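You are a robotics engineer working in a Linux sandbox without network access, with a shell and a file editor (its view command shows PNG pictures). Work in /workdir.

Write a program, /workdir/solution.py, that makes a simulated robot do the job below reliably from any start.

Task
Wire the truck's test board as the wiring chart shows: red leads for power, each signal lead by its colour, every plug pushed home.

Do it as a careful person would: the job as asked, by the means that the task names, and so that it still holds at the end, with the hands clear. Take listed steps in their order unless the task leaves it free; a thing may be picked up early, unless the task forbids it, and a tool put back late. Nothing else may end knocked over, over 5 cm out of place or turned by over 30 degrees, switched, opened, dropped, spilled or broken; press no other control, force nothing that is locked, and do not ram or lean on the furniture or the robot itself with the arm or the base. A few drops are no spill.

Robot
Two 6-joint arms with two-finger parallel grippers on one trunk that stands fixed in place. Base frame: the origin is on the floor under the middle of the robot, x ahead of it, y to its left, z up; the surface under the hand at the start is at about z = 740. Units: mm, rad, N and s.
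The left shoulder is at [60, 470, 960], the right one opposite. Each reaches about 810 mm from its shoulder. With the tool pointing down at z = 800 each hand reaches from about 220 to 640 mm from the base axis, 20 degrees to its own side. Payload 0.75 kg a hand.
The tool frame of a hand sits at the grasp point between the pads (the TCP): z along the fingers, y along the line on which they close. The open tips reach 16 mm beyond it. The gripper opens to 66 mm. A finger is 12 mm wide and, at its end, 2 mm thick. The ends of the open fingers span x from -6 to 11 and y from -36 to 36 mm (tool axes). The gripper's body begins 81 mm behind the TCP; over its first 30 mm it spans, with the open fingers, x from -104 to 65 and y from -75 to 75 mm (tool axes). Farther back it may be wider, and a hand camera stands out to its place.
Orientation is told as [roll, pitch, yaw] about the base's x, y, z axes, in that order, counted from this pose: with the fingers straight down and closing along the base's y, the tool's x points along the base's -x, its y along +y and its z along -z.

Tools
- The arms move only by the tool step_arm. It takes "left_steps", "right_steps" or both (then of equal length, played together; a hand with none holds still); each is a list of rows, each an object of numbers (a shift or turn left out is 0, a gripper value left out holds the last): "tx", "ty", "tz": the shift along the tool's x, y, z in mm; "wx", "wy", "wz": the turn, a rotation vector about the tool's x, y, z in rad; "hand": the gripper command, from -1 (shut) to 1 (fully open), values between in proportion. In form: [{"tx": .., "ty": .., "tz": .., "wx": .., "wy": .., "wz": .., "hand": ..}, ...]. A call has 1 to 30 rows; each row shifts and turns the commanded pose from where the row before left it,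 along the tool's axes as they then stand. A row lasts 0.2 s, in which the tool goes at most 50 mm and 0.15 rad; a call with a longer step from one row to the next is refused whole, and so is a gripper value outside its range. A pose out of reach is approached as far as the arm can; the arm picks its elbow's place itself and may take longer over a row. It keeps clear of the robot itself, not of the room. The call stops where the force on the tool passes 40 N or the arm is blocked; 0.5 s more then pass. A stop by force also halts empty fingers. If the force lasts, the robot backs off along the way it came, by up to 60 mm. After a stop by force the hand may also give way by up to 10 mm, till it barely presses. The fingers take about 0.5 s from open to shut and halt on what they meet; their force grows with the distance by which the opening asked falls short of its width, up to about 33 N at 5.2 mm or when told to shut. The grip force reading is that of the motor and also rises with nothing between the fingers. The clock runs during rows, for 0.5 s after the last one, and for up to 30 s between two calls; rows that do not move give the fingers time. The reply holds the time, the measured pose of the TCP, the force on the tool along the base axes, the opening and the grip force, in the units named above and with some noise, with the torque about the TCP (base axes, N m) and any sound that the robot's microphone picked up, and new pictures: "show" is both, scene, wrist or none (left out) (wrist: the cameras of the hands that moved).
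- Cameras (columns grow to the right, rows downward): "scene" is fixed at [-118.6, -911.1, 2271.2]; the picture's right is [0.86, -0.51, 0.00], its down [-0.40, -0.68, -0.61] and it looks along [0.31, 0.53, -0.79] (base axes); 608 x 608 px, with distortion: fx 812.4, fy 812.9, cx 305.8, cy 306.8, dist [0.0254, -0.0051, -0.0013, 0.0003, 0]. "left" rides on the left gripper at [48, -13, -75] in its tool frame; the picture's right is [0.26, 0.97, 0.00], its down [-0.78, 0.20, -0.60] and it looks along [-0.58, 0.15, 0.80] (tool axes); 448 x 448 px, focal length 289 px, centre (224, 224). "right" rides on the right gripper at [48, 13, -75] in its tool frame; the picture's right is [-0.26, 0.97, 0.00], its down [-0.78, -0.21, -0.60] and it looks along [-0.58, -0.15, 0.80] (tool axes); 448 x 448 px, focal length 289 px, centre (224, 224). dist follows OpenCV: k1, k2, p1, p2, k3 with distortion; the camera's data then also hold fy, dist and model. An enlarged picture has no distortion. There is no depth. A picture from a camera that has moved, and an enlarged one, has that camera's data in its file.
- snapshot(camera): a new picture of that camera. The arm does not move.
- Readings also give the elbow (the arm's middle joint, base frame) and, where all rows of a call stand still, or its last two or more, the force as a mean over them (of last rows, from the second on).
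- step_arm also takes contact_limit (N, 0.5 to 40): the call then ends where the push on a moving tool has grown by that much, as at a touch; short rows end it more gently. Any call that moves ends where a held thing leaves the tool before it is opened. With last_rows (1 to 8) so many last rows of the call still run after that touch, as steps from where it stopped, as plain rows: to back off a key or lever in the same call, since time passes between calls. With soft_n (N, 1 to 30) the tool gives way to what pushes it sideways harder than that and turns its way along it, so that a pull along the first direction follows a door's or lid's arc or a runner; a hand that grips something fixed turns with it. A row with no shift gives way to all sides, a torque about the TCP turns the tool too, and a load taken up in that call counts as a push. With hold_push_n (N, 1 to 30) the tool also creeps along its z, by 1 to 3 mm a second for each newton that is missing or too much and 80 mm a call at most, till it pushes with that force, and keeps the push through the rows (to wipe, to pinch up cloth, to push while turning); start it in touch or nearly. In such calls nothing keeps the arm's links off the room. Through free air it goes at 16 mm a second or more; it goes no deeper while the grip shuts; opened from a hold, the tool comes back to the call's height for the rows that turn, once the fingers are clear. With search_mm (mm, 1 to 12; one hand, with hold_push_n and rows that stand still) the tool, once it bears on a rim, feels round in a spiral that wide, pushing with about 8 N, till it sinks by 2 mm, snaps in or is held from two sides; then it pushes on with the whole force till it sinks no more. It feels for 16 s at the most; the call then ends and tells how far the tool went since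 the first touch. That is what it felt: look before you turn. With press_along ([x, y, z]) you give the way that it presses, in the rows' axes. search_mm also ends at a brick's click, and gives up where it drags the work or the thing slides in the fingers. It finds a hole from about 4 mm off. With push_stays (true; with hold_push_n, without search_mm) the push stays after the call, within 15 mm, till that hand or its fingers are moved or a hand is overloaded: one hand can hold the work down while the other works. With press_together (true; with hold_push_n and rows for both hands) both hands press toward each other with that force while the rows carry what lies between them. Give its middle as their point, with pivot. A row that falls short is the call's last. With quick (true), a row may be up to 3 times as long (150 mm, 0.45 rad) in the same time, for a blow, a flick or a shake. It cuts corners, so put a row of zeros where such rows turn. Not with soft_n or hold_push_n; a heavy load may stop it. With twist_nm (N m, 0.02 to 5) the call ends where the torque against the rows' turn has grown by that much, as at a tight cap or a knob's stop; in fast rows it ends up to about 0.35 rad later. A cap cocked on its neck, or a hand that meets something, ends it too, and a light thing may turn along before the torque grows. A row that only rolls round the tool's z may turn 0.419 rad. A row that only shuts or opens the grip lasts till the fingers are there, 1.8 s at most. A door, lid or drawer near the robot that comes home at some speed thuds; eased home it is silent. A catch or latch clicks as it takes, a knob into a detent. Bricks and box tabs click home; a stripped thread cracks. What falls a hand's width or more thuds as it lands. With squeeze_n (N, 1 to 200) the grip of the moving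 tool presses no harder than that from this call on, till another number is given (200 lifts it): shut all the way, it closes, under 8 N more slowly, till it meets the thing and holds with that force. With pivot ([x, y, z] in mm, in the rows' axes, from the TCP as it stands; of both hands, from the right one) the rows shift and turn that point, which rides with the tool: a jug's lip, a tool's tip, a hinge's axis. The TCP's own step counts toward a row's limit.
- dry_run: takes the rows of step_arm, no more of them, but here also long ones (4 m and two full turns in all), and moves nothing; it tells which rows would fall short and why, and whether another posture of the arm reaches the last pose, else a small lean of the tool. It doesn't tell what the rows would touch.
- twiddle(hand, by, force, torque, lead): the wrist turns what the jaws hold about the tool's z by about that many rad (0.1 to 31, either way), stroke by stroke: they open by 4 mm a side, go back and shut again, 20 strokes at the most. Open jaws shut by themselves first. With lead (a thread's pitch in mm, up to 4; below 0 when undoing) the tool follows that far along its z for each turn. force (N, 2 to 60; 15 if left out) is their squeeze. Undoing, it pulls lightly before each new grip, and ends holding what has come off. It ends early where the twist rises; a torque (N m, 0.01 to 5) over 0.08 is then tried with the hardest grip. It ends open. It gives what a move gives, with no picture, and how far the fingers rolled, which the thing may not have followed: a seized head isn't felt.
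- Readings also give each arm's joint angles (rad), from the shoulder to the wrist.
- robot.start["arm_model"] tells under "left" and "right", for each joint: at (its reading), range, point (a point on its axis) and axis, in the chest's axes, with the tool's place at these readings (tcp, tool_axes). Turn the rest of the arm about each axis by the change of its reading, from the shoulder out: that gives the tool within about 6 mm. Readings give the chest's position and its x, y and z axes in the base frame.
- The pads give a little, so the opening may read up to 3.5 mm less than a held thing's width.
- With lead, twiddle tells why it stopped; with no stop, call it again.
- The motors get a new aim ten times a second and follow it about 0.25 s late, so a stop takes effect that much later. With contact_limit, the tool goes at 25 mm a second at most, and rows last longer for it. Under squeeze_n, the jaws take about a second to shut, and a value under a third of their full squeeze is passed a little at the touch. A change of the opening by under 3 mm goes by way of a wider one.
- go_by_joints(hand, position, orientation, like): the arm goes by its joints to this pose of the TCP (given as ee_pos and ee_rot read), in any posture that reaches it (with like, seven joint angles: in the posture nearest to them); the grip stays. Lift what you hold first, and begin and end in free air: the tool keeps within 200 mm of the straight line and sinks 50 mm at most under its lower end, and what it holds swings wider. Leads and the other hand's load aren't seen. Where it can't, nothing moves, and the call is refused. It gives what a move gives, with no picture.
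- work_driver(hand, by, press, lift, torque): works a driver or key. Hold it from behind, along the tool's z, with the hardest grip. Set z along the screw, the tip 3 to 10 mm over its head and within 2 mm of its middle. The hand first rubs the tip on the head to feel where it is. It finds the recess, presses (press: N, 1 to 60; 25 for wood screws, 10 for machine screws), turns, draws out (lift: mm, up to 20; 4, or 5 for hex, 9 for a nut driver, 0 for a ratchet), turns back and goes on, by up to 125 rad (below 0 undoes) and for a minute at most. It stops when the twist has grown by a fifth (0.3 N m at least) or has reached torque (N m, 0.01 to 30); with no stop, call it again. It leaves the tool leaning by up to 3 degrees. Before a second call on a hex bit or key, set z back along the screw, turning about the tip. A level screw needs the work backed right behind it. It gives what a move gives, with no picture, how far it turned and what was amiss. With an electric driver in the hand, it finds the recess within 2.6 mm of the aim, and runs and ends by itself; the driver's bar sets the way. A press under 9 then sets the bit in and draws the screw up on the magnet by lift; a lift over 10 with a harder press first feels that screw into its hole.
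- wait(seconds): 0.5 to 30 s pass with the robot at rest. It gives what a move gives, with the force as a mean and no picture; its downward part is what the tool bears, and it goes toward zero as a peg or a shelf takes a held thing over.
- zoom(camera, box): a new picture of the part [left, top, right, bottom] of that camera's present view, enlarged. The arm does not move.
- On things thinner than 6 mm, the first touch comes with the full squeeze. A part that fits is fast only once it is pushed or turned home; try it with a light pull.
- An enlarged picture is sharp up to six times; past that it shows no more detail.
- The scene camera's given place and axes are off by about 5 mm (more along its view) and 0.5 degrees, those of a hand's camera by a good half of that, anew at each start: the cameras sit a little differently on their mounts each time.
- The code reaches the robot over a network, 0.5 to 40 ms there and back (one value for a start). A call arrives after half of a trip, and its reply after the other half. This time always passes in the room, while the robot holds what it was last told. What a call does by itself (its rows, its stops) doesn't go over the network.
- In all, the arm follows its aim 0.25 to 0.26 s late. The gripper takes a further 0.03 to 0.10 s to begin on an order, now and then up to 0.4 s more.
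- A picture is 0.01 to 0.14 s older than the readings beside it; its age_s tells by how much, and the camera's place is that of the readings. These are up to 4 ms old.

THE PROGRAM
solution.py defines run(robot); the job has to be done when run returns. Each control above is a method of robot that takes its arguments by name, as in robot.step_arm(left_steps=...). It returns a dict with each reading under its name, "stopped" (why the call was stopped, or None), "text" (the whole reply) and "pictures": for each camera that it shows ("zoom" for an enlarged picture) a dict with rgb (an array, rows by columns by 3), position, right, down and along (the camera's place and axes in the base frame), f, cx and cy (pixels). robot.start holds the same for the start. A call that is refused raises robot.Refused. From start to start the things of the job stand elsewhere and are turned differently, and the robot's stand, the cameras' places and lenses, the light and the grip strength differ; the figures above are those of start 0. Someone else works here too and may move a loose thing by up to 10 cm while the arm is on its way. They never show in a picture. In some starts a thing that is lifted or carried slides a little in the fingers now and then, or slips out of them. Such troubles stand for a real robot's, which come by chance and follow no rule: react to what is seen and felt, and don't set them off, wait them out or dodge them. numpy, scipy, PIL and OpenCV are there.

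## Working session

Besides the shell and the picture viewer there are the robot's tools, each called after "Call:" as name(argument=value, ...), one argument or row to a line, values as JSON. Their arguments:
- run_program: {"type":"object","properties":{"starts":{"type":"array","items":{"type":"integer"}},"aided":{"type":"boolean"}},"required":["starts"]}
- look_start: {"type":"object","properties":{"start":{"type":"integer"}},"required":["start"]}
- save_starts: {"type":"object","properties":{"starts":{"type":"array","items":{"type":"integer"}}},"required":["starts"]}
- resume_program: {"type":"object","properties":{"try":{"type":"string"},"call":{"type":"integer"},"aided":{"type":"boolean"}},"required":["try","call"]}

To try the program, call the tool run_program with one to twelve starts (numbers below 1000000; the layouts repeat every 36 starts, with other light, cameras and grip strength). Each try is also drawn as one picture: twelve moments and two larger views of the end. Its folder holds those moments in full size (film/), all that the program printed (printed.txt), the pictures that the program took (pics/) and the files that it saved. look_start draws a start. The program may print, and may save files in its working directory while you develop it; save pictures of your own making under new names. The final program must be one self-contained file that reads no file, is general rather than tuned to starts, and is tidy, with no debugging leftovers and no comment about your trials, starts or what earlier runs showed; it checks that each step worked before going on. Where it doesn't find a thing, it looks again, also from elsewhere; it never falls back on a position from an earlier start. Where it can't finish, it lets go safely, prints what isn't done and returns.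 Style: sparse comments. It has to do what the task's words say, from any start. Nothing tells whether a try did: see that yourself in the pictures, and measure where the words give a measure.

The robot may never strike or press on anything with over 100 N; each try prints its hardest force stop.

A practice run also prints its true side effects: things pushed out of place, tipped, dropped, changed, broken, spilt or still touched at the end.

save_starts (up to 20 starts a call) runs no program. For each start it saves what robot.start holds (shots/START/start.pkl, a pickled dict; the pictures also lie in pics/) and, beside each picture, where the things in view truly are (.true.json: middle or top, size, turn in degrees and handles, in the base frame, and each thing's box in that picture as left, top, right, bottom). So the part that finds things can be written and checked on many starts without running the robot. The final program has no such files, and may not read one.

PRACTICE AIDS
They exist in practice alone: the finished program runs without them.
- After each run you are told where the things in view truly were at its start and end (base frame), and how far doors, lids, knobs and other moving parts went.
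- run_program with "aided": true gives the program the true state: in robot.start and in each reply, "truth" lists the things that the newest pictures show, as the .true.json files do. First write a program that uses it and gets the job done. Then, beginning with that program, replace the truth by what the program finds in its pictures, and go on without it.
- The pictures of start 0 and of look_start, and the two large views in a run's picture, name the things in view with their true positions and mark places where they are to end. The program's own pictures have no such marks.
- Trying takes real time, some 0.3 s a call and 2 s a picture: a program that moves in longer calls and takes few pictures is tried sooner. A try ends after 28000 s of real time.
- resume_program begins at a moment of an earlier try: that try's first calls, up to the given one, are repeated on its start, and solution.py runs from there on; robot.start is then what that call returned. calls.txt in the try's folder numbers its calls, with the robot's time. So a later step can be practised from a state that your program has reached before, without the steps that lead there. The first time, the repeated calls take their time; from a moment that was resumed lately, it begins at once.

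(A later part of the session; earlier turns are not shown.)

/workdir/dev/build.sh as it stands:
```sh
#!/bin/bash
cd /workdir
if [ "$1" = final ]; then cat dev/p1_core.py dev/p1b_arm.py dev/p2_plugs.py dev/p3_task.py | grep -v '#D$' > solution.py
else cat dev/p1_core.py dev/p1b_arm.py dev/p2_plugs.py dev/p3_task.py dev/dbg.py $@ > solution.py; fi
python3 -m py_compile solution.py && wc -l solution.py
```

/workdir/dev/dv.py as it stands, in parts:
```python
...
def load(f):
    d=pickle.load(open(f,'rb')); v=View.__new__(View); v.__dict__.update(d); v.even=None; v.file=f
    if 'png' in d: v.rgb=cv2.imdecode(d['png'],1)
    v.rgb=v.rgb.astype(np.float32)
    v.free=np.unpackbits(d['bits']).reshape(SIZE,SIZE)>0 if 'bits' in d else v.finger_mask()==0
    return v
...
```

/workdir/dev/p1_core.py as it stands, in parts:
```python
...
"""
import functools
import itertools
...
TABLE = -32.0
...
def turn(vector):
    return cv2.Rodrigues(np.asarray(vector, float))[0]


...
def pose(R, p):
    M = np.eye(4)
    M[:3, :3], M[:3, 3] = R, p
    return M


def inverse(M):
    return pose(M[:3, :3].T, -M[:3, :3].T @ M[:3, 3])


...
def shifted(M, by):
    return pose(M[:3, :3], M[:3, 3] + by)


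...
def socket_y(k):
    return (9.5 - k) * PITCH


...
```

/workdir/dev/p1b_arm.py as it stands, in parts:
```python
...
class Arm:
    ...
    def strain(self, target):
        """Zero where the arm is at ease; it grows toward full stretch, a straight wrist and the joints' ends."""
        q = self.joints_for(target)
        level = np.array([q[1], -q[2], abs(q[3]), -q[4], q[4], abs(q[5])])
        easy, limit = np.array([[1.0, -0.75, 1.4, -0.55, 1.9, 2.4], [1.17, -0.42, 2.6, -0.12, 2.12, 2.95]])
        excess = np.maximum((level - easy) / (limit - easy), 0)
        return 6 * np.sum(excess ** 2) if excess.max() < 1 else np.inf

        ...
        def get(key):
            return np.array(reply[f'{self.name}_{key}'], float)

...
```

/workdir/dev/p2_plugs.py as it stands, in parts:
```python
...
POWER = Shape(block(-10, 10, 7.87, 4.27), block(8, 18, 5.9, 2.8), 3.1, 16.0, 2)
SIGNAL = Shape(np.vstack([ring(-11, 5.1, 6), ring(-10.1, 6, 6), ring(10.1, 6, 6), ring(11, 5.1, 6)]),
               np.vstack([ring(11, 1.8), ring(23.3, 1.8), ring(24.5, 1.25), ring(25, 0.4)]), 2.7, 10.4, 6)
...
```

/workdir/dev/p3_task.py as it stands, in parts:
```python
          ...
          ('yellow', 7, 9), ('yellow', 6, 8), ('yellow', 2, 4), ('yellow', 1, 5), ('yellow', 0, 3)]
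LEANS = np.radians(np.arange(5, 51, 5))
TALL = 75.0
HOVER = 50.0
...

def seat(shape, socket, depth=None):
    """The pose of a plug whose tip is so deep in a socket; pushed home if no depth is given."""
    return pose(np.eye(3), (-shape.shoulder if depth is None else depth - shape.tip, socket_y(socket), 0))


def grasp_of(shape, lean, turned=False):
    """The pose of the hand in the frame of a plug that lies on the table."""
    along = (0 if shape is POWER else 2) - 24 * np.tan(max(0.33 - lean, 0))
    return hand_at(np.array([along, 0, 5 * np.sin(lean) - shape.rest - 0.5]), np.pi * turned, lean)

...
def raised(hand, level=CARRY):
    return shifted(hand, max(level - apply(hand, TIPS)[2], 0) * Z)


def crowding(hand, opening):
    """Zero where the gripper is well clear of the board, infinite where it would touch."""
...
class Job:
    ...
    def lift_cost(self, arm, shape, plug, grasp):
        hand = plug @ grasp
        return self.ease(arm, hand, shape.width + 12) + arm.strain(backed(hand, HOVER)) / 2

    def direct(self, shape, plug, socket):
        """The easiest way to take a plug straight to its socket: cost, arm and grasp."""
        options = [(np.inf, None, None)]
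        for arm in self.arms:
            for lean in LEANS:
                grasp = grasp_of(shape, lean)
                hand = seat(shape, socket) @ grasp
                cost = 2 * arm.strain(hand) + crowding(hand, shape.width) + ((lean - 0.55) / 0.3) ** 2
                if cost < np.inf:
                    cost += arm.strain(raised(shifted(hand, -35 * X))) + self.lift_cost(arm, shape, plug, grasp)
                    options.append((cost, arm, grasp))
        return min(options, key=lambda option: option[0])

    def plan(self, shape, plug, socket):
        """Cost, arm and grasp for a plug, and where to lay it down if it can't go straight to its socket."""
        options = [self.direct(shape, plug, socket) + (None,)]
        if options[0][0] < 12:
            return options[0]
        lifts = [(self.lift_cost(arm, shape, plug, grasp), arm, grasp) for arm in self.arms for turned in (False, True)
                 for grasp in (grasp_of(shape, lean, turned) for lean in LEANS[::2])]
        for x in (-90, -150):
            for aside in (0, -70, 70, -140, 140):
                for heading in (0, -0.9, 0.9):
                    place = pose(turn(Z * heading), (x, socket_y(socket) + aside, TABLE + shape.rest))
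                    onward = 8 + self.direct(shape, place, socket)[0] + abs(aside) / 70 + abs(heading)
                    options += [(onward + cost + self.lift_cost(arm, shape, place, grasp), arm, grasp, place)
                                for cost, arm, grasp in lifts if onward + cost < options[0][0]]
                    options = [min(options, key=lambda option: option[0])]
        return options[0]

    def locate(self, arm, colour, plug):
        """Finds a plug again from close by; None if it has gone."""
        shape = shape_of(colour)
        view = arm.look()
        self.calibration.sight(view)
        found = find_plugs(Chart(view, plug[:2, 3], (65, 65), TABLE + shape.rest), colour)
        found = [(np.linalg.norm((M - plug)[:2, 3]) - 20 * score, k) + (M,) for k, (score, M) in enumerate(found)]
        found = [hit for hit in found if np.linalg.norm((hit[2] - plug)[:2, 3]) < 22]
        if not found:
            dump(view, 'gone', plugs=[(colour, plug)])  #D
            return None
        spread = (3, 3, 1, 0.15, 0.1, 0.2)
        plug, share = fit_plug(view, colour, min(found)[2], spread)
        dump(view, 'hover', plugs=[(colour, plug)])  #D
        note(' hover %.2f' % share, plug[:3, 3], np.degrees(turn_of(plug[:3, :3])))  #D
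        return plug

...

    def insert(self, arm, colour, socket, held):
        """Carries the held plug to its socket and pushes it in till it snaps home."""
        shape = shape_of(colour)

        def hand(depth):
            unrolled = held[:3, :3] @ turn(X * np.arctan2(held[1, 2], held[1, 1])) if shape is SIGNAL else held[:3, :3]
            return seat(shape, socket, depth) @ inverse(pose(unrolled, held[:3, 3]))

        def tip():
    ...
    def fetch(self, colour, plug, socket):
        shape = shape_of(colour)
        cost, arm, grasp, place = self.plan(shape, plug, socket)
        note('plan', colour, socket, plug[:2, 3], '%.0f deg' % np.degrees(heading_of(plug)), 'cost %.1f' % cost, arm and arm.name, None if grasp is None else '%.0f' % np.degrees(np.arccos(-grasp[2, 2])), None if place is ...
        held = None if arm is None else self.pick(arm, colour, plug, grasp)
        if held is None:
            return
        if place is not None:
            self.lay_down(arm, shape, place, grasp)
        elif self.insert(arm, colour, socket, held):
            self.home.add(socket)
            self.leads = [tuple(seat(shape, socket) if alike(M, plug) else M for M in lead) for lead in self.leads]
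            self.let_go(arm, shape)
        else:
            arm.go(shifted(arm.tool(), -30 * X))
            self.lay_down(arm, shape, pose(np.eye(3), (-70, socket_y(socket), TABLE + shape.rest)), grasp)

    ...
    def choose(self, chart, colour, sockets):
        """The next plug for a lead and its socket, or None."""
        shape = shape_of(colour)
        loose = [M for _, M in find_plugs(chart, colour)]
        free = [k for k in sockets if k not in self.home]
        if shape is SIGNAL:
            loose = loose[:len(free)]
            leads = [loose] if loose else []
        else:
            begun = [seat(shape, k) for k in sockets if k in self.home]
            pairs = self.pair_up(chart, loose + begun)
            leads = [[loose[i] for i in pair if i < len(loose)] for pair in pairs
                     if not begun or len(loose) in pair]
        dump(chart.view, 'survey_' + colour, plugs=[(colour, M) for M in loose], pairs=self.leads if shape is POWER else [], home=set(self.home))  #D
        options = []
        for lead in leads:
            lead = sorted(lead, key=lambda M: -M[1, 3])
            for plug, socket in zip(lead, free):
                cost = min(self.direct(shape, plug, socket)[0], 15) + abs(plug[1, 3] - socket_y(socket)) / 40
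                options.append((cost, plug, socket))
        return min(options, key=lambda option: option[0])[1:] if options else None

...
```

```bash
cd /workdir && python3 - <<'E'
s=open('dev/p3_task.py').read()
def rep(a,b):
    global s
    assert s.count(a)==1,(a,s.count(a)); s=s.replace(a,b)
rep("LEANS = np.radians(np.arange(5, 51, 5))\n","LEANS = np.radians(np.arange(5, 51, 5))\n")
rep('''def seat(shape, socket, depth=None):
    """The pose of a plug whose tip is so deep in a socket; pushed home if no depth is given."""
    return pose(np.eye(3), (-shape.shoulder if depth is None else depth - shape.tip, socket_y(socket), 0))


def grasp_of(shape, lean, turned=False):
    """The pose of the hand in the frame of a plug that lies on the table."""
    along = (0 if shape is POWER else 2) - 24 * np.tan(max(0.33 - lean, 0))
''','''# How a plug is moved: `grasp` is the hand's pose in the plug's frame, `slant` the plug's turn in the socket,
# and `place` a spot on the table to lay it on if it can't go straight to the socket.
Plan = collections.namedtuple('Plan', 'cost arm grasp slant place', defaults=(None,) * 4)


def seat(shape, socket, depth=None, slant=(0, 0, 0)):
    """The pose of a plug whose tip is so deep in a socket; pushed home if no depth is given."""
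    depth = shape.tip - shape.shoulder if depth is None else depth
    return pose(turn(slant), (depth, socket_y(socket), 0)) @ pose(np.eye(3), -shape.tip * X)


def grasp_of(shape, lean, turned=False):
    """The pose of the hand in the frame of a plug that lies on the table."""
    along = (0 if shape is POWER else 2) - 24 * np.tan(max(0.33 - lean, 0)) - 20 * max(lean - 0.7, 0) * (shape is POWER)
''')
i=s.index("    def direct(self"); j=s.index("    def locate(self")
s=s[:i]+'''    def direct(self, shape, plug, socket):
        """The easiest way to take a plug straight to its socket. A slant toward the shoulder adds reach."""
        slants = [(0.012, 0, 0.025), (0.025, 0, 0.05)] if shape is POWER else [(0.2, 0, 0), (0.4, 0, 0)]
        best = Plan(np.inf)
        for arm, lean in itertools.product(self.arms, LEANS):
            grasp = grasp_of(shape, lean)
            lift = self.lift_cost(arm, shape, plug, grasp) + ((lean - 0.52) / 0.3) ** 2
            for extra, slant in zip((0, 1.5, 3), -arm.side * np.array([(0, 0, 0)] + slants)):
                if lift + extra < best.cost:
                    hand = seat(shape, socket, slant=slant) @ grasp
                    cost = (lift + extra + 2 * arm.strain(hand) + crowding(hand, shape.width)
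                            + arm.strain(raised(shifted(hand, -35 * X))))
                    if cost < best.cost:
                        best = Plan(cost, arm, grasp, slant)
        return best

    def plan(self, shape, plug, socket):
        best = self.direct(shape, plug, socket)
        if best.cost < 10:
            return best
        lifts = [(self.lift_cost(arm, shape, plug, grasp), arm, grasp) for arm in self.arms for turned in (False, True)
                 for grasp in (grasp_of(shape, lean, turned) for lean in LEANS[::2])]
        for x, aside, heading in itertools.product((-90, -150), (0, -70, 70, -140, 140), (0, -0.9, 0.9)):
            place = pose(turn(Z * heading), (x, socket_y(socket) + aside, TABLE + shape.rest))
            onward = 8 + abs(aside) / 70 + abs(heading)
            onward += self.direct(shape, place, socket).cost if onward < best.cost else 0
            for lift, arm, grasp in lifts:
                if onward + lift < best.cost:
                    cost = onward + lift + self.lift_cost(arm, shape, place, grasp)
                    if cost < best.cost:
                        best = Plan(cost, arm, grasp, place=place)
        return best

'''+s[j:]
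rep("def insert(self, arm, colour, socket, held):","def insert(self, arm, colour, socket, held, slant):")
rep("return seat(shape, socket, depth) @ inverse(pose(unrolled","return seat(shape, socket, depth, slant) @ inverse(pose(unrolled")
rep("cost, arm, grasp, place = self.plan","cost, arm, grasp, slant, place = self.plan")
rep("None if place is None else place[:2, 3])","slant if slant is None else slant * 57, None if place is None else place[:2, 3])")
rep("self.insert(arm, colour, socket, held):","self.insert(arm, colour, socket, held, slant):")
rep("self.direct(shape, plug, socket)[0], 15)","self.direct(shape, plug, socket).cost, 15)")
open('dev/p3_task.py','w').write(s)
E
sed -i 's/^import functools$/import collections\nimport functools/' dev/p1_core.py
cat > dev/n5.py <<'E'
from dv import *
import time
class Rb: pass
r=Rb(); r.start=pickle.load(open('shots/0/start.pkl','rb')); j=Job(r)
for org in ((533,-10),(583,90),(583,-110),(583,-60),(583,40),(483,-60)):
    j.calibration.state[[0,1]]=org; out=[]
    for k in range(20):
        sh=POWER if k<10 else SIGNAL
        c,a,g,sl,_=j.direct(sh,pose(np.eye(3),(-90,socket_y(k),TABLE+sh.rest)),k)
        out.append('--' if a is None else '%s%.0f%s:%.0f'%(a.name[0],np.degrees(np.arccos(-g[2,2])),'*' if sl.any() else '',c))
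    print(org,*out)
    t=time.time(); p=j.plan(SIGNAL,pose(np.eye(3),(-90,-450,TABLE+5)),11); print('   ',p[0],p[1].name,None if p.place is None else p.place[:2,3],time.time()-t)
E
python3 dev/n5.py; dev/build.sh
```

```text
(533, -10) l10:2 l10:2 l10:1 l15:1 l20:1 l25:0 l30:0 l30:0 l30:0 l40:1 r35:0 r30:0 r30:0 r30:0 r20:0 r15:1 r15:1 r10:1 r10:2 r10:2
    3.6566858778370044 right None 0.005875110626220703
(583, 90) l10:1 l10:1 l10:1 l15:1 l15:1 l15:1 l20:0 l25:0 l30:0 l30:0 l35:0 l40*:2 r40*:4 r40:1 r30:0 r30:0 r25:0 r20:0 r15:1 r15:1
    13.515081361449493 right [-150. -133.] 0.30907464027404785
(583, -110) l15:1 l20:1 l25:0 l25:0 l30:0 l30:0 l45:3 r50*:12 r45:1 r30:0 r30:0 r25:0 r20:0 r20:1 r15:1 r15:1 r10:1 r10:1 r10:1 r10:1
    1.329047322817493 right None 0.005255460739135742
(583, -60) l15:1 l15:1 l20:1 l20:0 l25:0 l30:0 l30:0 l45:2 l50*:13 r45:2 r30:0 r30:0 r25:0 r20:0 r20:1 r15:1 r15:1 r15:1 r10:1 r10:1
    2.1600439204015944 right None 0.006455898284912109
(583, 40) l10:1 l10:1 l15:1 l15:1 l15:1 l20:0 l25:0 l30:0 l30:0 l40:0 l40*:3 r40*:3 r40:0 r30:0 r30:0 r25:0 r20:0 r15:1 r15:1 r15:1
    10.565537215466811 right None 0.24310827255249023
(483, -60) l5:2 l10:2 l10:1 l20:1 l30:0 l30:0 l30:0 l30:0 l30:0 r30:0 r30:0 r30:0 r30:0 r20:1 r15:1 r10:2 r5:2 r5:2 r5:3 r5:3
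    2.5430722382666886 right None 0.00487828254699707
1211 solution.py
```

Call:
run_program(
  starts=[0],
)

```text
start 0: the program ran to its end; ended at 2563 s after 1851 calls; force stops 4, the hardest at 63 N; side effects: none; picture: runs/015_start0/film.png
truly, at the start (base frame, mm): red power lead middle [377.0, 409.0, 743.0]; power plug middle [472.0, 414.0, 744.0], turned -100.0 degrees; power plug middle [465.0, 373.0, 744.0], turned -100.0 degrees; red power lead middle [420.0, 231.0, 747.0]; power plug middle [511.0, 257.0, 744.0], turned -91.0 degrees; power plug middle [511.0, 215.0, 744.0], turned -91.0 degrees; red power lead middle [360.0, 258.0, 743.0]; power plug middle [447.0, 218.0, 744.0], turned -127.0 degrees; power plug middle [421.0, 185.0, 744.0], turned -127.0 degrees; red power lead middle [393.0, 137.0, 743.0]; power plug middle [487.0, 153.0, 744.0], turned -93.0 degrees; power plug middle [485.0, 111.0, 744.0], turned -93.0 degrees; red power lead middle [385.0, 54.0, 743.0]; power plug middle [479.0, 66.0, 744.0], turned -95.0 degrees; power plug middle [475.0, 25.0, 744.0], turned -95.0 degrees; black signal lead middle [413.0, -182.0, 742.0]
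truly, at the end (base frame, mm): red power lead middle [436.0, 325.0, 758.0]; power plug middle [524.0, 389.0, 771.0], turned -89.0 degrees; power plug middle [525.0, 263.0, 772.0], turned -90.0 degrees; red power lead middle [428.0, 284.0, 751.0]; power plug middle [524.0, 305.0, 772.0], turned -90.0 degrees; power plug middle [477.0, 215.0, 751.0], turned 91.0 degrees; red power lead middle [418.0, 213.0, 743.0]; power plug middle [496.0, 160.0, 744.0], turned -136.0 degrees; power plug middle [479.0, 141.0, 744.0], turned -128.0 degrees; red power lead middle [401.0, 96.0, 743.0]; power plug middle [494.0, 111.0, 744.0], turned -94.0 degrees; power plug middle [494.0, 73.0, 744.0], turned -92.0 degrees; red power lead middle [435.0, 173.0, 755.0]; power plug middle [516.0, 215.0, 745.0], turned 112.0 degrees; power plug middle [524.0, 179.0, 772.0], turned 90.0 degrees; black signal lead middle [394.0, -46.0, 742.0]
Not done: the black lead between sockets 11 and 14.
Not done: the red lead between sockets 8 and 10.
Not done: the red lead between sockets 7 and 9.
Not done: the red lead between sockets 2 and 6.
real 3083 s, cpu 96 s, sim 2563 s, 1851 calls, home 13
```

```bash
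cd /workdir && wc -l runs/015_start0/notes.txt && head -n 150 runs/015_start0/notes.txt | cut -c1-150
```

```text
1201 runs/015_start0/notes.txt
  12 v3 plan purple 11 [ -96. -407.] -30 deg cost 0.3 right 30 [0. 0. 0.] None
  15 v4  hover 0.86 [ -94.8 -406.4  -27.2] [  1.5   1.1 -28.5]
  17 v4  down [3.  3.1 1.5] [-5.2 -1.2  6. ]
  20 v5  held 0.57 [ 4.2 -0.3 11.8] [-1.1 -0.3 -1.2] [ 0.5 -1.2  1.2] 10.4
  24 v6  front True 0.64 [-9.9 -2.4  1.2] [ 0.9  0.9  1.2 -0.6  0.8  1.1]
  24 v6  zoom False 0.00 [-9.9 -2.4  1.2]
  24 v7  held 0.59 [ 4.2 -0.2 11.6] [-0.   0.1 -0.1] [ 1.5  0.7 -0.9] 10.4
  26 v7  pre [-0.9 -0.8  0.9]
  29 v7  try [ 4.2  0.  -1.5] [-3.8 -3.5 -1. ]
  30 v7  push 10.0 [ 9.   0.1 -1.6] [-5.  -4.   1.3] 
  31 v7  push 14.0 [10.4  0.2 -1.8] [-8.6 -6.3  1.7] 
  32 v7  push 18.0 [12.   0.3 -1.8] [-12.2  -8.6   6.2] 
  33 v7  push 22.0 [16.1  0.4 -1.9] [-14.3 -12.5   8.7] snap
  40 v8 plan purple 12 [-122. -307.] -80 deg cost 0.0 right 30 [0. 0. 0.] None
  45 v9  hover 0.80 [-121.9 -308.9  -27.1] [  2.5   1.3 -80.7]
  47 v9  down [0.7 3.  2.2] [0.9 1.5 0.8]
  49 v10  held 0.74 [ 1.4 -0.2 14.8] [-0.6 -0.2 -0.7] [15.1 -1.9 -7.3] 10.4
  54 v11  front True 0.71 [-9.3  2.7  2.8] [ 0.8  0.8  1.4 -0.6  0.7  1.1]
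  54 v11  zoom True 0.61 [-9.2  2.7  2.8]
  54 v12  held 0.81 [ 1.8 -0.  13.9] [ 0.5  0.1 -0.9] [ 6.2  0.9 -3.3] 10.4
  56 v12  pre [-2.9  0.1  1.6]
  59 v12  try [ 4.2  0.1 -0.5] [-3.4 -4.2  1. ]
  60 v12  push 10.0 [ 8.4  0.  -0.8] [-5.2 -4.   1.7] 
  61 v12  push 14.0 [10.6  0.3 -1. ] [-9.7 -5.8  4.9] 
  62 v12  push 18.0 [14.6  0.5 -0.8] [-7.6 -5.1  4.5] snap
  69 v13 plan blue 14 [-34. -15.] 180 deg cost 9.4 right 35 None [-150. -189.]
  73 v14  hover 0.89 [-35.7 -15.5 -27.4] [ 0.3  1.8 -4.9]
  78 v14 STOP right None ['right hand out of reach, approached as far as the arm can'] [ 0.7  1.2  0.5  0.2  1.8 -1.6] [-0.9 -1.   0.1]
  78 v14  down [-71.5 -55.9  25.2] [-0.9 -1.   0.1]
  79 v14  bad grip 0.0
  82 v15 STOP right None ['right hand out of reach, approached as far as the arm can'] [ 0.7  1.2  0.4  0.2  1.8 -1.6] [-0.3 -0.5  0.1]
  88 v16 plan blue 14 [-34. -17.] 180 deg cost 9.2 right 35 None [-150. -189.]
  92 v17  hover 0.89 [-35.6 -15.5 -27.5] [ 1.2  1.7 -4.8]
  98 v17 STOP right None ['right hand out of reach, approached as far as the arm can'] [ 0.7  1.2  0.5  0.2  1.8 -1.9] [-3.3 -2.2  1.2]
  98 v17  down [-78.  -62.9  23.2] [-3.3 -2.2  1.2]
  98 v17  bad grip 0.0
 108 v19 plan blue 14 [-36. -15.] 0 deg cost 0.7 right 35 [0. 0. 0.] None
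 112 v20  hover 0.89 [-36.1 -15.3 -27.3] [ 1.3  1.4 -5. ]
 114 v20  down [-0.4  2.2  1.3] [-4.  -2.6  2.8]
 116 v21  held 0.55 [ 3.5 -0.1 13.8] [ 0.  -0.1 -0.2] [ 1.6 -0.2 -2.4] 10.4
 119 v22  front True 0.53 [-9.4  3.2  1.4] [ 0.7  0.6  1.7 -1.   0.5  1.5]
 119 v22  zoom True 0.61 [-9.2  3.2  1.4]
 119 v23  held 0.62 [ 3.6  0.1 13.6] [ 0.   0.2 -0.2] [ 5.3 -0.5 -3.9] 10.4
 122 v23  pre [-0.5  1.4  1.9]
 124 v23  try [3.4 0.9 0.4] [-3.2 -1.6  0.2]
 125 v23  push 10.0 [ 6.4  0.5 -1. ] [-4.2 -1.9  1.6] 
 126 v23  push 14.0 [10.5  0.8 -0.8] [-7.2 -3.   2.1] 
 127 v23  push 18.0 [15.7  1.  -0.8] [-9.3 -4.9  5.1] snap
 134 v24 plan blue 17 [-38. -73.] 10 deg cost 0.3 right 20 [0. 0. 0.] None
 138 v25  hover 0.94 [-36.3 -72.2 -28.2] [ 0.2  2.9 13.4]
 140 v25  down [-1.   2.6  0.5] [-4.  -3.3  3.3]
 142 v26  held 0.54 [ 4.4  0.4 10.6] [ 0.7  0.4 -1.6] [ 3.1  2.9 -2. ] 10.4
 145 v26 STOP right stopped in row 12 (right hand): the arm was blocked; the commanded pose is now the measured one [] [ 0.6  0.4  1.9 -0.4  0.5  0.6]
 145 v27  front True 0.59 [-61.3 118.9  36.1] [ 0.6  0.4  1.9 -0.4  0.5  0.6]
 145 v27  zoom True 0.50 [-61.4 117.1  33.6]
 145 v28  held 0.00 [ 4.4  0.4 10.6] [ 0. -0.  0.] [-0.  0. -0.] 9.2
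 149 v28 STOP right stopped in row 13 (right hand): the force on the tool passed its limit at 54 N (the readings are from after the stop); the command
 149 v28  pre [-51.9 112.7  27.5]
 153 v28 STOP right stopped in row 20 (right hand): the arm was blocked; the commanded pose is now the measured one [] [ 0.6  0.5  1.9 -0.4  0.4  0.7]
 153 v28  try [-35.8 106.8  18.7] [ 0.6  3.8 -1.2]
 156 v29 STOP right stopped in row 15 (right hand): the arm was blocked; the commanded pose is now the measured one [] [ 0.6  0.5  1.9 -0.4  0.4  0.7]
 156 v29  pre [-38.4 105.3  14.7]
 160 v29 STOP right stopped in row 17 (right hand): the arm was blocked; the commanded pose is now the measured one [] [ 0.6  0.5  1.9 -0.4  0.4  0.7]
 160 v29  try [-36.6 104.7  13.7] [-0.3  3.8 -1.7]
 164 v30 STOP right stopped in row 15 (right hand): the arm was blocked; the commanded pose is now the measured one [] [ 0.6  0.5  1.9 -0.4  0.4  0.7]
 164 v30  pre [-39.3 104.4  12.3]
 168 v30 STOP right stopped in row 17 (right hand): the arm was blocked; the commanded pose is now the measured one [] [ 0.6  0.5  1.9 -0.4  0.4  0.7]
 168 v30  try [-34.4 104.3  13.6] [ 2.   5.1 -0.8]
 171 v31 STOP right stopped in row 15 (right hand): the arm was blocked; the commanded pose is now the measured one [] [ 0.6  0.5  1.9 -0.4  0.4  0.7]
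 171 v31  pre [-39.2 103.4  10.9]
 175 v31 STOP right stopped in row 17 (right hand): the arm was blocked; the commanded pose is now the measured one [] [ 0.6  0.5  1.9 -0.4  0.4  0.7]
 175 v31  try [-34.8 104.   13.8] [ 1.7  4.  -1.2]
 178 v32 STOP right stopped in row 15 (right hand): the arm was blocked; the commanded pose is now the measured one [] [ 0.6  0.5  1.9 -0.4  0.4  0.7]
 178 v32  pre [-38.5 103.1  11.4]
 182 v32 STOP right stopped in row 18 (right hand): the arm was blocked; the commanded pose is now the measured one [] [ 0.6  0.5  1.9 -0.4  0.4  0.7]
 182 v32  try [-32.6 100.9  14.1] [-0.1  3.  -2.1]
 186 v33 STOP right stopped in row 15 (right hand): the arm was blocked; the commanded pose is now the measured one [] [ 0.6  0.5  1.9 -0.4  0.4  0.7]
 186 v33  pre [-35.6  99.1  12. ]
 190 v33 STOP right stopped in row 17 (right hand): the arm was blocked; the commanded pose is now the measured one [] [ 0.6  0.5  1.9 -0.4  0.4  0.7]
 190 v33  try [-32.9  97.7  12.9] [ 0.2  3.2 -0.8]
 193 v34 STOP right stopped in row 15 (right hand): the arm was blocked; the commanded pose is now the measured one [] [ 0.6  0.5  1.9 -0.4  0.4  0.7]
 193 v34  pre [-32.2  92.9  11.1]
 197 v34 STOP right stopped in row 19 (right hand): the arm was blocked; the commanded pose is now the measured one [] [ 0.6  0.5  1.8 -0.4  0.4  0.7]
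 197 v34  try [-23.6  90.   15.1] [ 0.1  3.2 -0.8]
 201 v35 HEARD pop
 201 v35 STOP right stopped in row 16 (right hand): the arm was blocked; the commanded pose is now the measured one [] [ 0.5  0.5  1.9 -0.4  0.4  0.7]
 201 v35  pre [-24.1  82.   14.6]
 206 v35  try [-0.5 49.8  8.5] [-1.9 16.  -0.1]
 209 v36 STOP right stopped in row 6 (right hand): the force on the tool passed its limit at 40 N (the readings are from after the stop); the commande
 218 v36 HEARD pop
 219 v36 HEARD thud
 219 v37 plan blue 17 [ -90. -203.] 100 deg cost 0.3 right 20 [0. 0. 0.] None
 223 v38  hover 0.82 [ -90.8 -201.7  -27.1] [ -9.8  -4.4 104.6]
 225 v38  down [  9.6 -10.4   2.7] [ 0.  -0.6  1.1]
 226 v38 HEARD thud
 227 v39  held 0.65 [-8.5  0.1 19.3] [-1.7  0.1  1. ] [-2.6  1.1  0.9] 9.2
 233 v40  front False 0.43 [ -9.3 -10.5   2. ] [ 0.4  0.5  1.9 -0.4  0.5  0.6]
 233 v40  zoom False 0.00 [ -9.2 -10.5   2. ]
 233 v41  held 0.86 [-8.2  0.1 18.8] [ 0.3 -0.  -0.5] [ 2.   0.8 -1.2] 9.2
 236 v41  pre [ 1.  -7.5  0.7]
 238 v41  try [ 1.4 -6.1 -3.6] [-10.1  -2.4   2.5]
 241 v42  pre [-0.5 -7.7  0.5]
 243 v42  try [ 1.4 -4.5 -3.2] [-10.   -2.3   2.5]
 246 v43  pre [-0.4 -5.5 -0.2]
 248 v43  try [ 1.2 -3.3 -2.9] [-7.6 -2.1  1.5]
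 251 v44  pre [-2.3 -3.7 -1. ]
 253 v44  try [ 1.5 -1.4 -2.3] [-6.9 -2.   2.5]
 256 v45  pre [-1.3 -3.6  0.3]
 258 v45  try [ 1.5 -1.5 -2.4] [-6.8 -0.1  1.8]
 260 v46  pre [-2.1 -2.1  0.4]
 262 v46  try [ 1.9  0.9 -0.9] [-5.3 -0.4  1.5]
 265 v47  pre [-3.1 -1.5  0.1]
 267 v47  try [ 2.5  1.1 -1. ] [-7.7 -0.9  4.3]
 268 v47  push 10.0 [ 6.9  1.9 -1.7] [-5.3 -0.7  0.3] 
 270 v47  push 14.0 [ 8.8  2.3 -2.3] [-11.   -1.5   3.3] 
 271 v47  push 18.0 [ 9.2  2.8 -5.3] [-15.6  -2.8   5.7] 
 272 v47  push 22.0 [10.   2.9 -7.6] [-19.8  -4.3   7.9] 
 273 v47  push 26.0 [ 10.9   3.3 -10.1] [-24.6  -4.8  10.7] 
 276 v48  pre [-1.1  0.3  0.9]
 278 v48  try [ 2.5  0.4 -2.5] [-4.  -0.3  0.9]
 279 v48  push 10.0 [ 6.2  1.9 -3.2] [-7.3 -1.3  2.3] 
 280 v48  push 14.0 [ 9.3  2.  -3.1] [-8.  -1.5  0.9] 
 281 v48  push 18.0 [ 9.8  2.4 -5. ] [-14.3  -2.6   4.6] 
 283 v48  push 22.0 [10.2  2.7 -6.9] [-17.5  -4.2   6.7] 
 284 v48  push 26.0 [11.1  3.  -9. ] [-21.4  -5.4   8.4] 
 295 v50 plan blue 17 [ -58. -319.] -20 deg cost 0.3 right 20 [0. 0. 0.] None
 298 v51  hover 0.94 [ -59.1 -319.3  -27. ] [ -8.7   4.2 -13.6]
 300 v51  down [ 0.3 -1.3  1.2] [-5.6 -1.   5.3]
 302 v52  held 0.90 [ 5.5 -0.1 11.5] [ 0.7 -0.1 -0.9] [-16.8   3.2   7.9] 10.4
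 305 v53  front True 0.67 [-10.4   0.2   0.7] [ 0.4  0.5  1.9 -0.4  0.4  0.7]
 305 v53  zoom False 0.00 [-10.4   0.2   0.7]
 305 v54  held 0.90 [ 5.5 -0.1 11.4] [ 0.   0.  -0.1] [ 0.4 -0.  -0.2] 10.4
 308 v54  pre [-1.4 -0.4 -0.9]
 310 v54  try [ 4.   0.2 -0.7] [-3.9 -1.6  0.9]
 311 v54  push 10.0 [ 8.7  0.2 -0.8] [-5.5 -3.   3.3] 
 312 v54  push 14.0 [10.7  0.1 -0.9] [-9.9 -2.9  7. ] 
 314 v54  push 18.0 [14.1  0.4 -1.1] [-9.8 -1.9  4.4] snap
 321 v55 plan black 10 [ -26. -143.] -10 deg cost 0.6 right 40 [0. 0. 0.] None
 325 v56  hover 0.79 [ -27.3 -141.7  -27.1] [ -0.8   1.1 -11.5]
 327 v56  down [-1.7  0.3  1.1] [-5.2 -2.4  5.5]
 329 v57  held 0.25 [ 0.3  1.1 16.5] [-2.3  1.1  1.7] [ 6.6 -0.6 -2.3] 10.4
 332 v58  front True 0.65 [-13.9  -0.3  -4.4] [ 1.   0.9  1.2 -0.8  0.8  1.4]
 332 v58  zoom True 0.52 [-13.9  -0.3  -4.4]
 332 v59  held 0.19 [-0.5  1.3 16.3] [-0.8  0.1 -0.2] [ 0.  -0.5  1. ] 10.4
 335 v59  pre [-4.7  0.2 -1.4]
 337 v59  try [ 4.5 -0.7 -1.1] [-2.9 -3.3  1.1]
 338 v59  push 10.0 [ 6.1  1.5 -0.8] [-8.8 -6.4  5. ] 
 339 v59  push 14.0 [ 6.5  2.6 -3.2] [-11.6 -10.7   5.8] 
 340 v59  push 18.0 [ 7.   3.3 -6.1] [-12.5  -9.3   4.2] 
 341 v59  push 22.0 [ 8.9  2.9 -9. ] [-16.5 -13.8   4.5] 
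```

View /workdir/runs/015_start0/film.png

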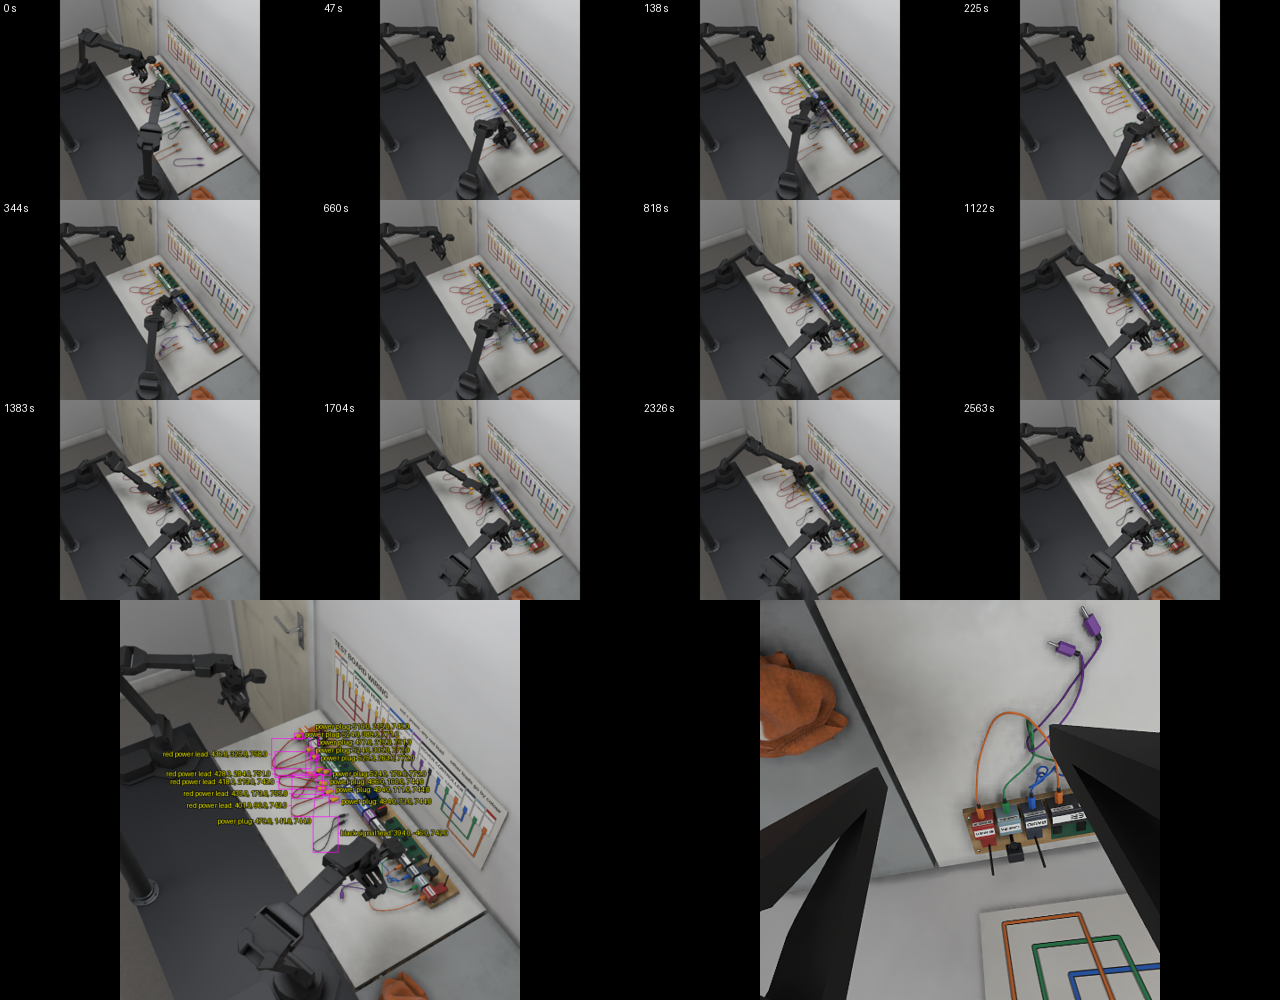

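```bash
cd /workdir && grep -E 'plan|snap|HEARD|none|bad|dropped|pairs' runs/015_start0/notes.txt | tail -n +12 | cut -c1-110 | head -90; python3 dev/dv.py 15 3,8,13,19,24,37,50,55,$(ls runs/015_start0 | grep survey | sed -n '14,17p' | cut -c2-5 | paste -sd,) top
```

```text
 201 v35 HEARD pop
 218 v36 HEARD pop
 219 v36 HEARD thud
 219 v37 plan blue 17 [ -90. -203.] 100 deg cost 0.3 right 20 [0. 0. 0.] None
 226 v38 HEARD thud
 295 v50 plan blue 17 [ -58. -319.] -20 deg cost 0.3 right 20 [0. 0. 0.] None
 314 v54  push 18.0 [14.1  0.4 -1.1] [-9.8 -1.9  4.4] snap
 321 v55 plan black 10 [ -26. -143.] -10 deg cost 0.6 right 40 [0. 0. 0.] None
 421 v68 plan black 10 [ -36. -181.] -50 deg cost 0.6 right 40 [0. 0. 0.] None
 516 v81 plan black 13 [ -10. -521.] 0 deg cost 1.1 right 20 [0. 0. 0.] None
 528 v82  bad grip 0.0
 540 v84 plan black 13 [ -82. -521.] 0 deg cost 1.4 right 10 [0. 0. 0.] None
 551 v85  bad grip 0.0
 563 v87 plan black 13 [-170. -523.] 180 deg cost 8.6 right 5 None [-150. -147.]
 570 v88  bad grip 0.0
 582 v90 plan black 13 [  -8. -521.] 0 deg cost 2.8 right 20 [0. 0. 0.] None
 594 v91  bad grip 0.0
 606 v93 plan black 13 [-150. -521.] 0 deg cost 2.2 right 5 [0. 0. 0.] None
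 618 v94  bad grip 0.0
 629 v96 plan green 15 [ -96. -109.] 0 deg cost 0.1 right 25 [0. 0. 0.] None
 647 v100  push 18.0 [14.7  0.2 -1. ] [-8.3 -4.2  6.2] snap
 654 v101 plan green 18 [ -98. -137.] 60 deg cost 0.5 right 20 [0. 0. 0.] None
 687 v106  push 26.0 [16.1  0.6 -4.4] [-17.   -3.2   8. ] snap
 695 v107 plan orange 16 [-172. -249.] -10 deg cost 0.5 right 25 [0. 0. 0.] None
 713 v111  push 18.0 [14.3  0.4 -1.2] [-8.6 -2.6  4.8] snap
 720 v112 plan orange 19 [-162. -297.] 0 deg cost 1.6 right 10 [0. 0. 0.] None
 750 v117  push 22.0 [16.4  0.2 -2.5] [-12.1  -1.3   5.6] snap
 759 v117  pairs [(5, 6, 56), (4, 8, 45), (2, 3, 75), (0, 1, 60)]
 759 v118 plan yellow 7 [-44. 163.] 0 deg cost 0.0 left 30 [-0. -0. -0.] None
 844 v130  pairs [(5, 6, 35), (3, 7, 45), (2, 4, 32), (0, 1, 34)]
 844 v131 plan yellow 7 [-66.  99.] 0 deg cost 0.0 left 30 [-0. -0. -0.] None
 932 v143  pairs [(7, 8, 34), (4, 6, 40), (3, 5, 36), (2, 9, 42), (0, 1, 42)]
 932 v144 plan yellow 7 [-60. 105.] 0 deg cost 0.0 left 30 [-0. -0. -0.] None
1012 v156  pairs [(7, 8, 20), (4, 9, 42), (3, 6, 46), (2, 5, 32), (0, 1, 44)]
1012 v157 plan yellow 7 [-60. 103.] 0 deg cost 0.0 left 30 [-0. -0. -0.] None
1093 v169  pairs [(5, 8, 41), (4, 6, 32), (3, 7, 19), (2, 9, 14), (0, 1, 29)]
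1093 v170 plan yellow 7 [-66. 103.] 0 deg cost 0.0 left 30 [-0. -0. -0.] None
1168 v182  pairs [(6, 9, 50), (4, 5, 14), (3, 7, 34), (2, 8, 9), (0, 1, 34)]
1168 v183 plan yellow 7 [-66. 105.] 0 deg cost 0.0 left 30 [-0. -0. -0.] None
1238 v195  pairs [(6, 7, 45), (4, 9, 14), (3, 5, 35), (2, 8, 44), (0, 1, 34)]
1238 v196 plan yellow 7 [-64. 103.] 0 deg cost 0.0 left 30 [-0. -0. -0.] None
1308 v208  pairs [(6, 7, 45), (4, 9, 14), (3, 5, 33), (2, 8, 36), (0, 1, 36)]
1308 v209 plan yellow 8 [-44.  83.] 10 deg cost 0.0 left 30 [-0. -0. -0.] None
1394 v221  pairs [(6, 7, 34), (4, 5, 43), (3, 8, 67), (0, 1, 42)]
1394 v222 plan yellow 8 [-56.  31.] -10 deg cost 0.0 left 30 [-0. -0. -0.] None
1466 v234  pairs [(5, 6, 34), (4, 8, 57), (3, 7, 30), (0, 1, 41)]
1466 v235 plan yellow 8 [-60.  55.] 10 deg cost 0.0 left 30 [-0. -0. -0.] None
1528 v247  pairs [(7, 9, 53), (5, 6, 43), (4, 8, 46), (2, 3, 27), (0, 1, 40)]
1528 v248 plan yellow 8 [-56.  63.] -10 deg cost 0.0 left 30 [-0. -0. -0.] None
1598 v260  pairs [(5, 6, 29), (4, 8, 57), (2, 7, 27), (0, 1, 39)]
1598 v261 plan yellow 8 [-50.  35.] -10 deg cost 0.0 left 30 [-0. -0. -0.] None
1667 v273  pairs [(8, 9, 38), (6, 7, 28), (4, 5, 75), (1, 3, 42), (0, 2, 49)]
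1667 v274 plan yellow 8 [-72.  57.] 0 deg cost 0.0 left 30 [-0. -0. -0.] None
1737 v286  pairs [(8, 9, 60), (4, 7, 30), (1, 2, 34), (0, 3, 53)]
1737 v287 plan yellow 8 [-72.  59.] 0 deg cost 0.0 left 30 [-0. -0. -0.] None
1808 v299  pairs [(6, 8, 31), (5, 7, 25), (1, 2, 42), (0, 3, 21)]
1808 v300 plan yellow 4 [-22. 223.] 0 deg cost 0.3 left 25 [-0. -0. -0.] None
1827 v304  push 14.0 [ 7.4 -0.3  0. ] [-12.7   6.1   7.3] snap
1834 v304  pairs [(7, 9, 26), (4, 8, 48), (2, 3, 31), (0, 1, 28)]
1834 v305 plan yellow 2 [-22. 261.] 0 deg cost 0.6 left 20 [-0. -0. -0.] None
1853 v309  push 14.0 [ 8.1 -0.2 -0.1] [-16.8   4.5  11.4] snap
1862 v309  pairs [(2, 7, 60), (1, 3, 37), (0, 4, 40)]
1862 v310 plan yellow 5 [-114.  191.] -40 deg cost 1.1 left 15 [-0. -0. -0.] None
1940 v322  pairs [(1, 2, 29), (0, 3, 28)]
1940 v323 plan yellow 5 [-74.  57.] 0 deg cost 0.0 left 30 [-0. -0. -0.] None
2028 v335  pairs [(3, 6, 41), (0, 1, 21)]
2028 v336 plan yellow 5 [-78. 175.] -20 deg cost 0.7 left 20 [-0. -0. -0.] None
2123 v348  pairs [(5, 6, 24), (0, 1, 30)]
2123 v349 plan yellow 5 [-74. 181.] -10 deg cost 0.4 left 20 [-0. -0. -0.] None
2192 v361  pairs [(2, 3, 24), (0, 1, 27)]
2192 v362 plan yellow 5 [-72. 185.] 0 deg cost 0.2 left 25 [-0. -0. -0.] None
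2275 v374  pairs [(5, 6, 50), (0, 1, 41)]
2275 v375 plan yellow 5 [-70. 179.] -10 deg cost 0.4 left 20 [-0. -0. -0.] None
2356 v387  pairs [(3, 6, 52), (2, 7, 37), (0, 1, 40)]
2356 v388 plan yellow 5 [-72. 193.] 0 deg cost 0.3 left 25 [-0. -0. -0.] None
2394 v395  push 18.0 [ 7.5 -0.9 -0.1] [-19.2  11.3   9.2] snap
2401 v395  pairs [(4, 5, 60), (0, 1, 38)]
2401 v396 plan yellow 3 [-62. 241.] 80 deg cost 0.3 left 20 [-0. -0. -0.] None
2416 v398 HEARD pop
2497 v408  pairs [(5, 6, 75), (3, 7, 49), (0, 1, 33)]
2497 v409 plan yellow 0 [-60. 419.] -10 deg cost 2.2 left 15 [-0. -0. -0.] None
2520 v414  push 10.0 [ 6.8 -0.5 -0.3] [-11.4   1.8   8.2] snap
2528 v414  pairs [(4, 5, 57), (3, 6, 16), (2, 7, 67)]
2528 v415 plan yellow 3 [-24. 365.] 0 deg cost 1.0 left 15 [-0. -0. -0.] None
2548 v419  push 14.0 [ 7.5 -0.6 -0.1] [-17.7   6.4  10.4] snap
```

View /workdir/out/m.png

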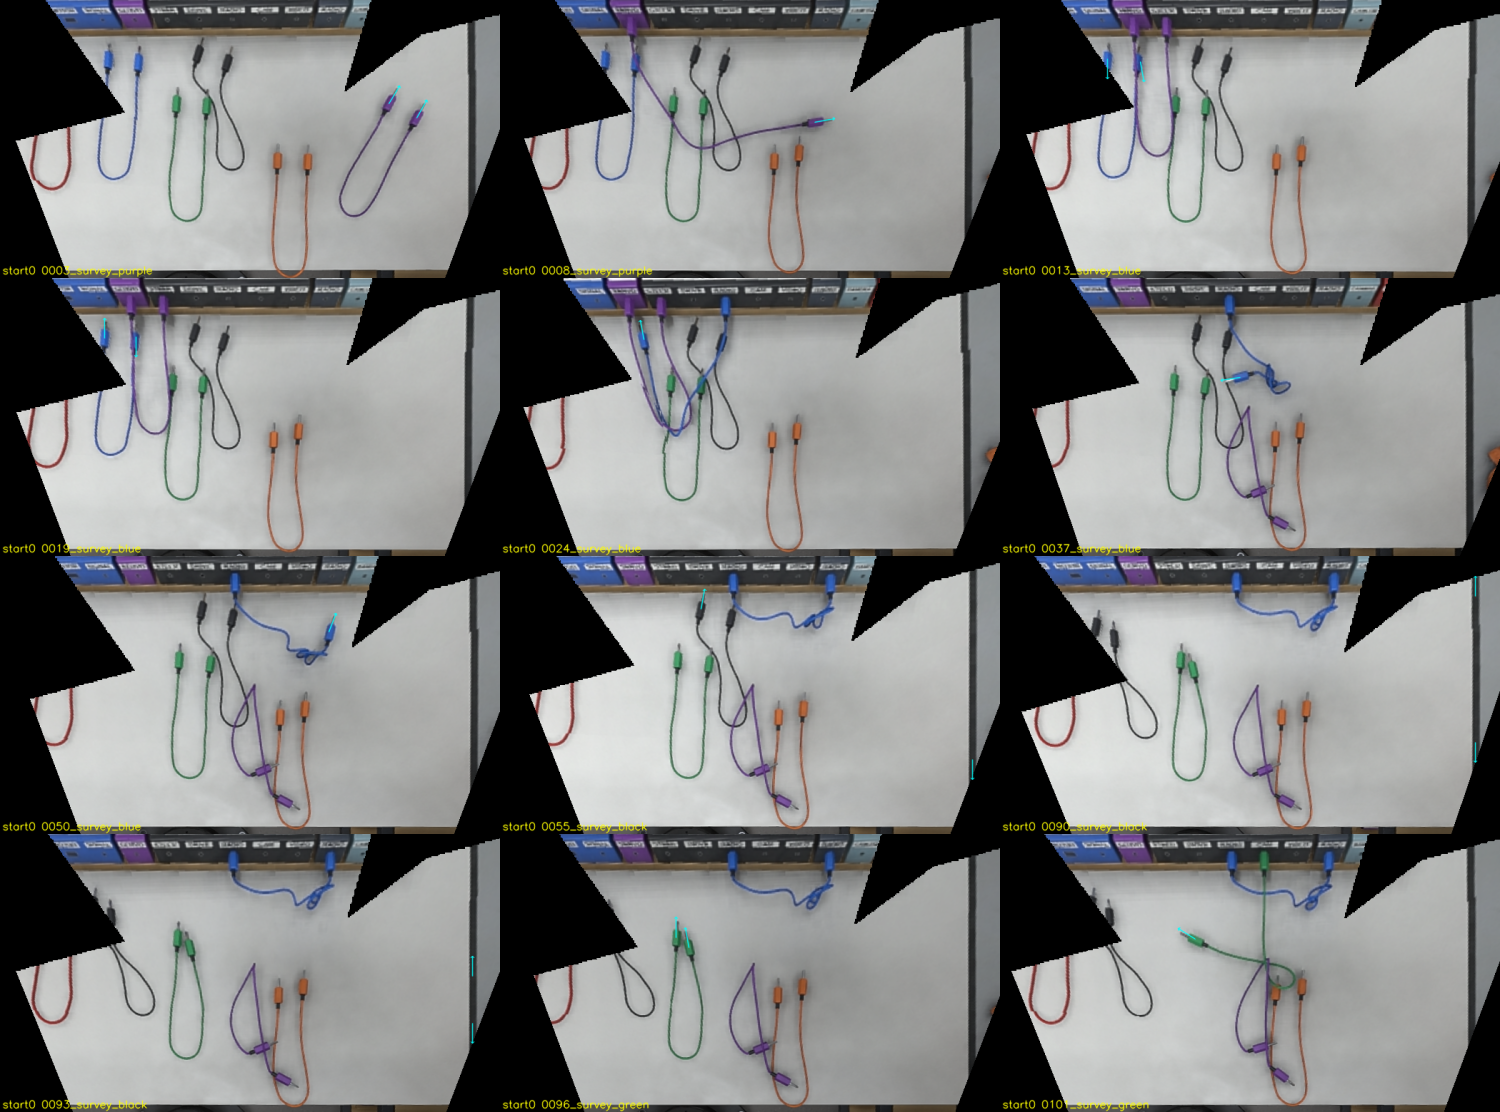

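```bash
cd /workdir && python3 dev/dv.py 15 20-23,25-27,29,33,35,36,38 raw; python3 - <<'E'
import pickle
st,log,mv=pickle.load(open('/workdir/runs/015_start0/log.pkl','rb'))
for n,kw,r,t in log[:16]: print(n,{k:(len(v),v[0].get('hand')) if 'steps' in k else v for k,v in kw.items()},r.get('clock'),r.get('right_grip_width'),'%.1f'%t)
E
```

```text
zoom {'camera': 'left', 'box': [60, 100, 388, 428]} None None 1.1
zoom {'camera': 'right', 'box': [60, 100, 388, 428]} None None 0.7
step_arm {'left_steps': (5, None)} 1.8 65.9 1.4
snapshot {'camera': 'left'} None None 0.8
zoom {'camera': 'left', 'box': [112, 112, 336, 336]} None None 1.8
step_arm {'right_steps': (5, None)} 5.3 65.9 1.2
snapshot {'camera': 'right'} None None 1.2
zoom {'camera': 'right', 'box': [112, 112, 336, 336]} None None 1.0
step_arm {'left_steps': (8, 1.0)} 8.3 65.9 1.3
step_arm {'right_steps': (8, -1.0)} 10.4 0.0 1.2
snapshot {'camera': 'right'} None None 1.1
step_arm {'right_steps': (1, 1.0)} 11.6 65.9 0.8
snapshot {'camera': 'right'} None None 0.6
step_arm {'right_steps': (14, -0.290909090909091)} 15.2 23.3 2.2
snapshot {'camera': 'right'} None None 0.6
step_arm {'right_steps': (6, None)} 17.4 22.9 1.1
```

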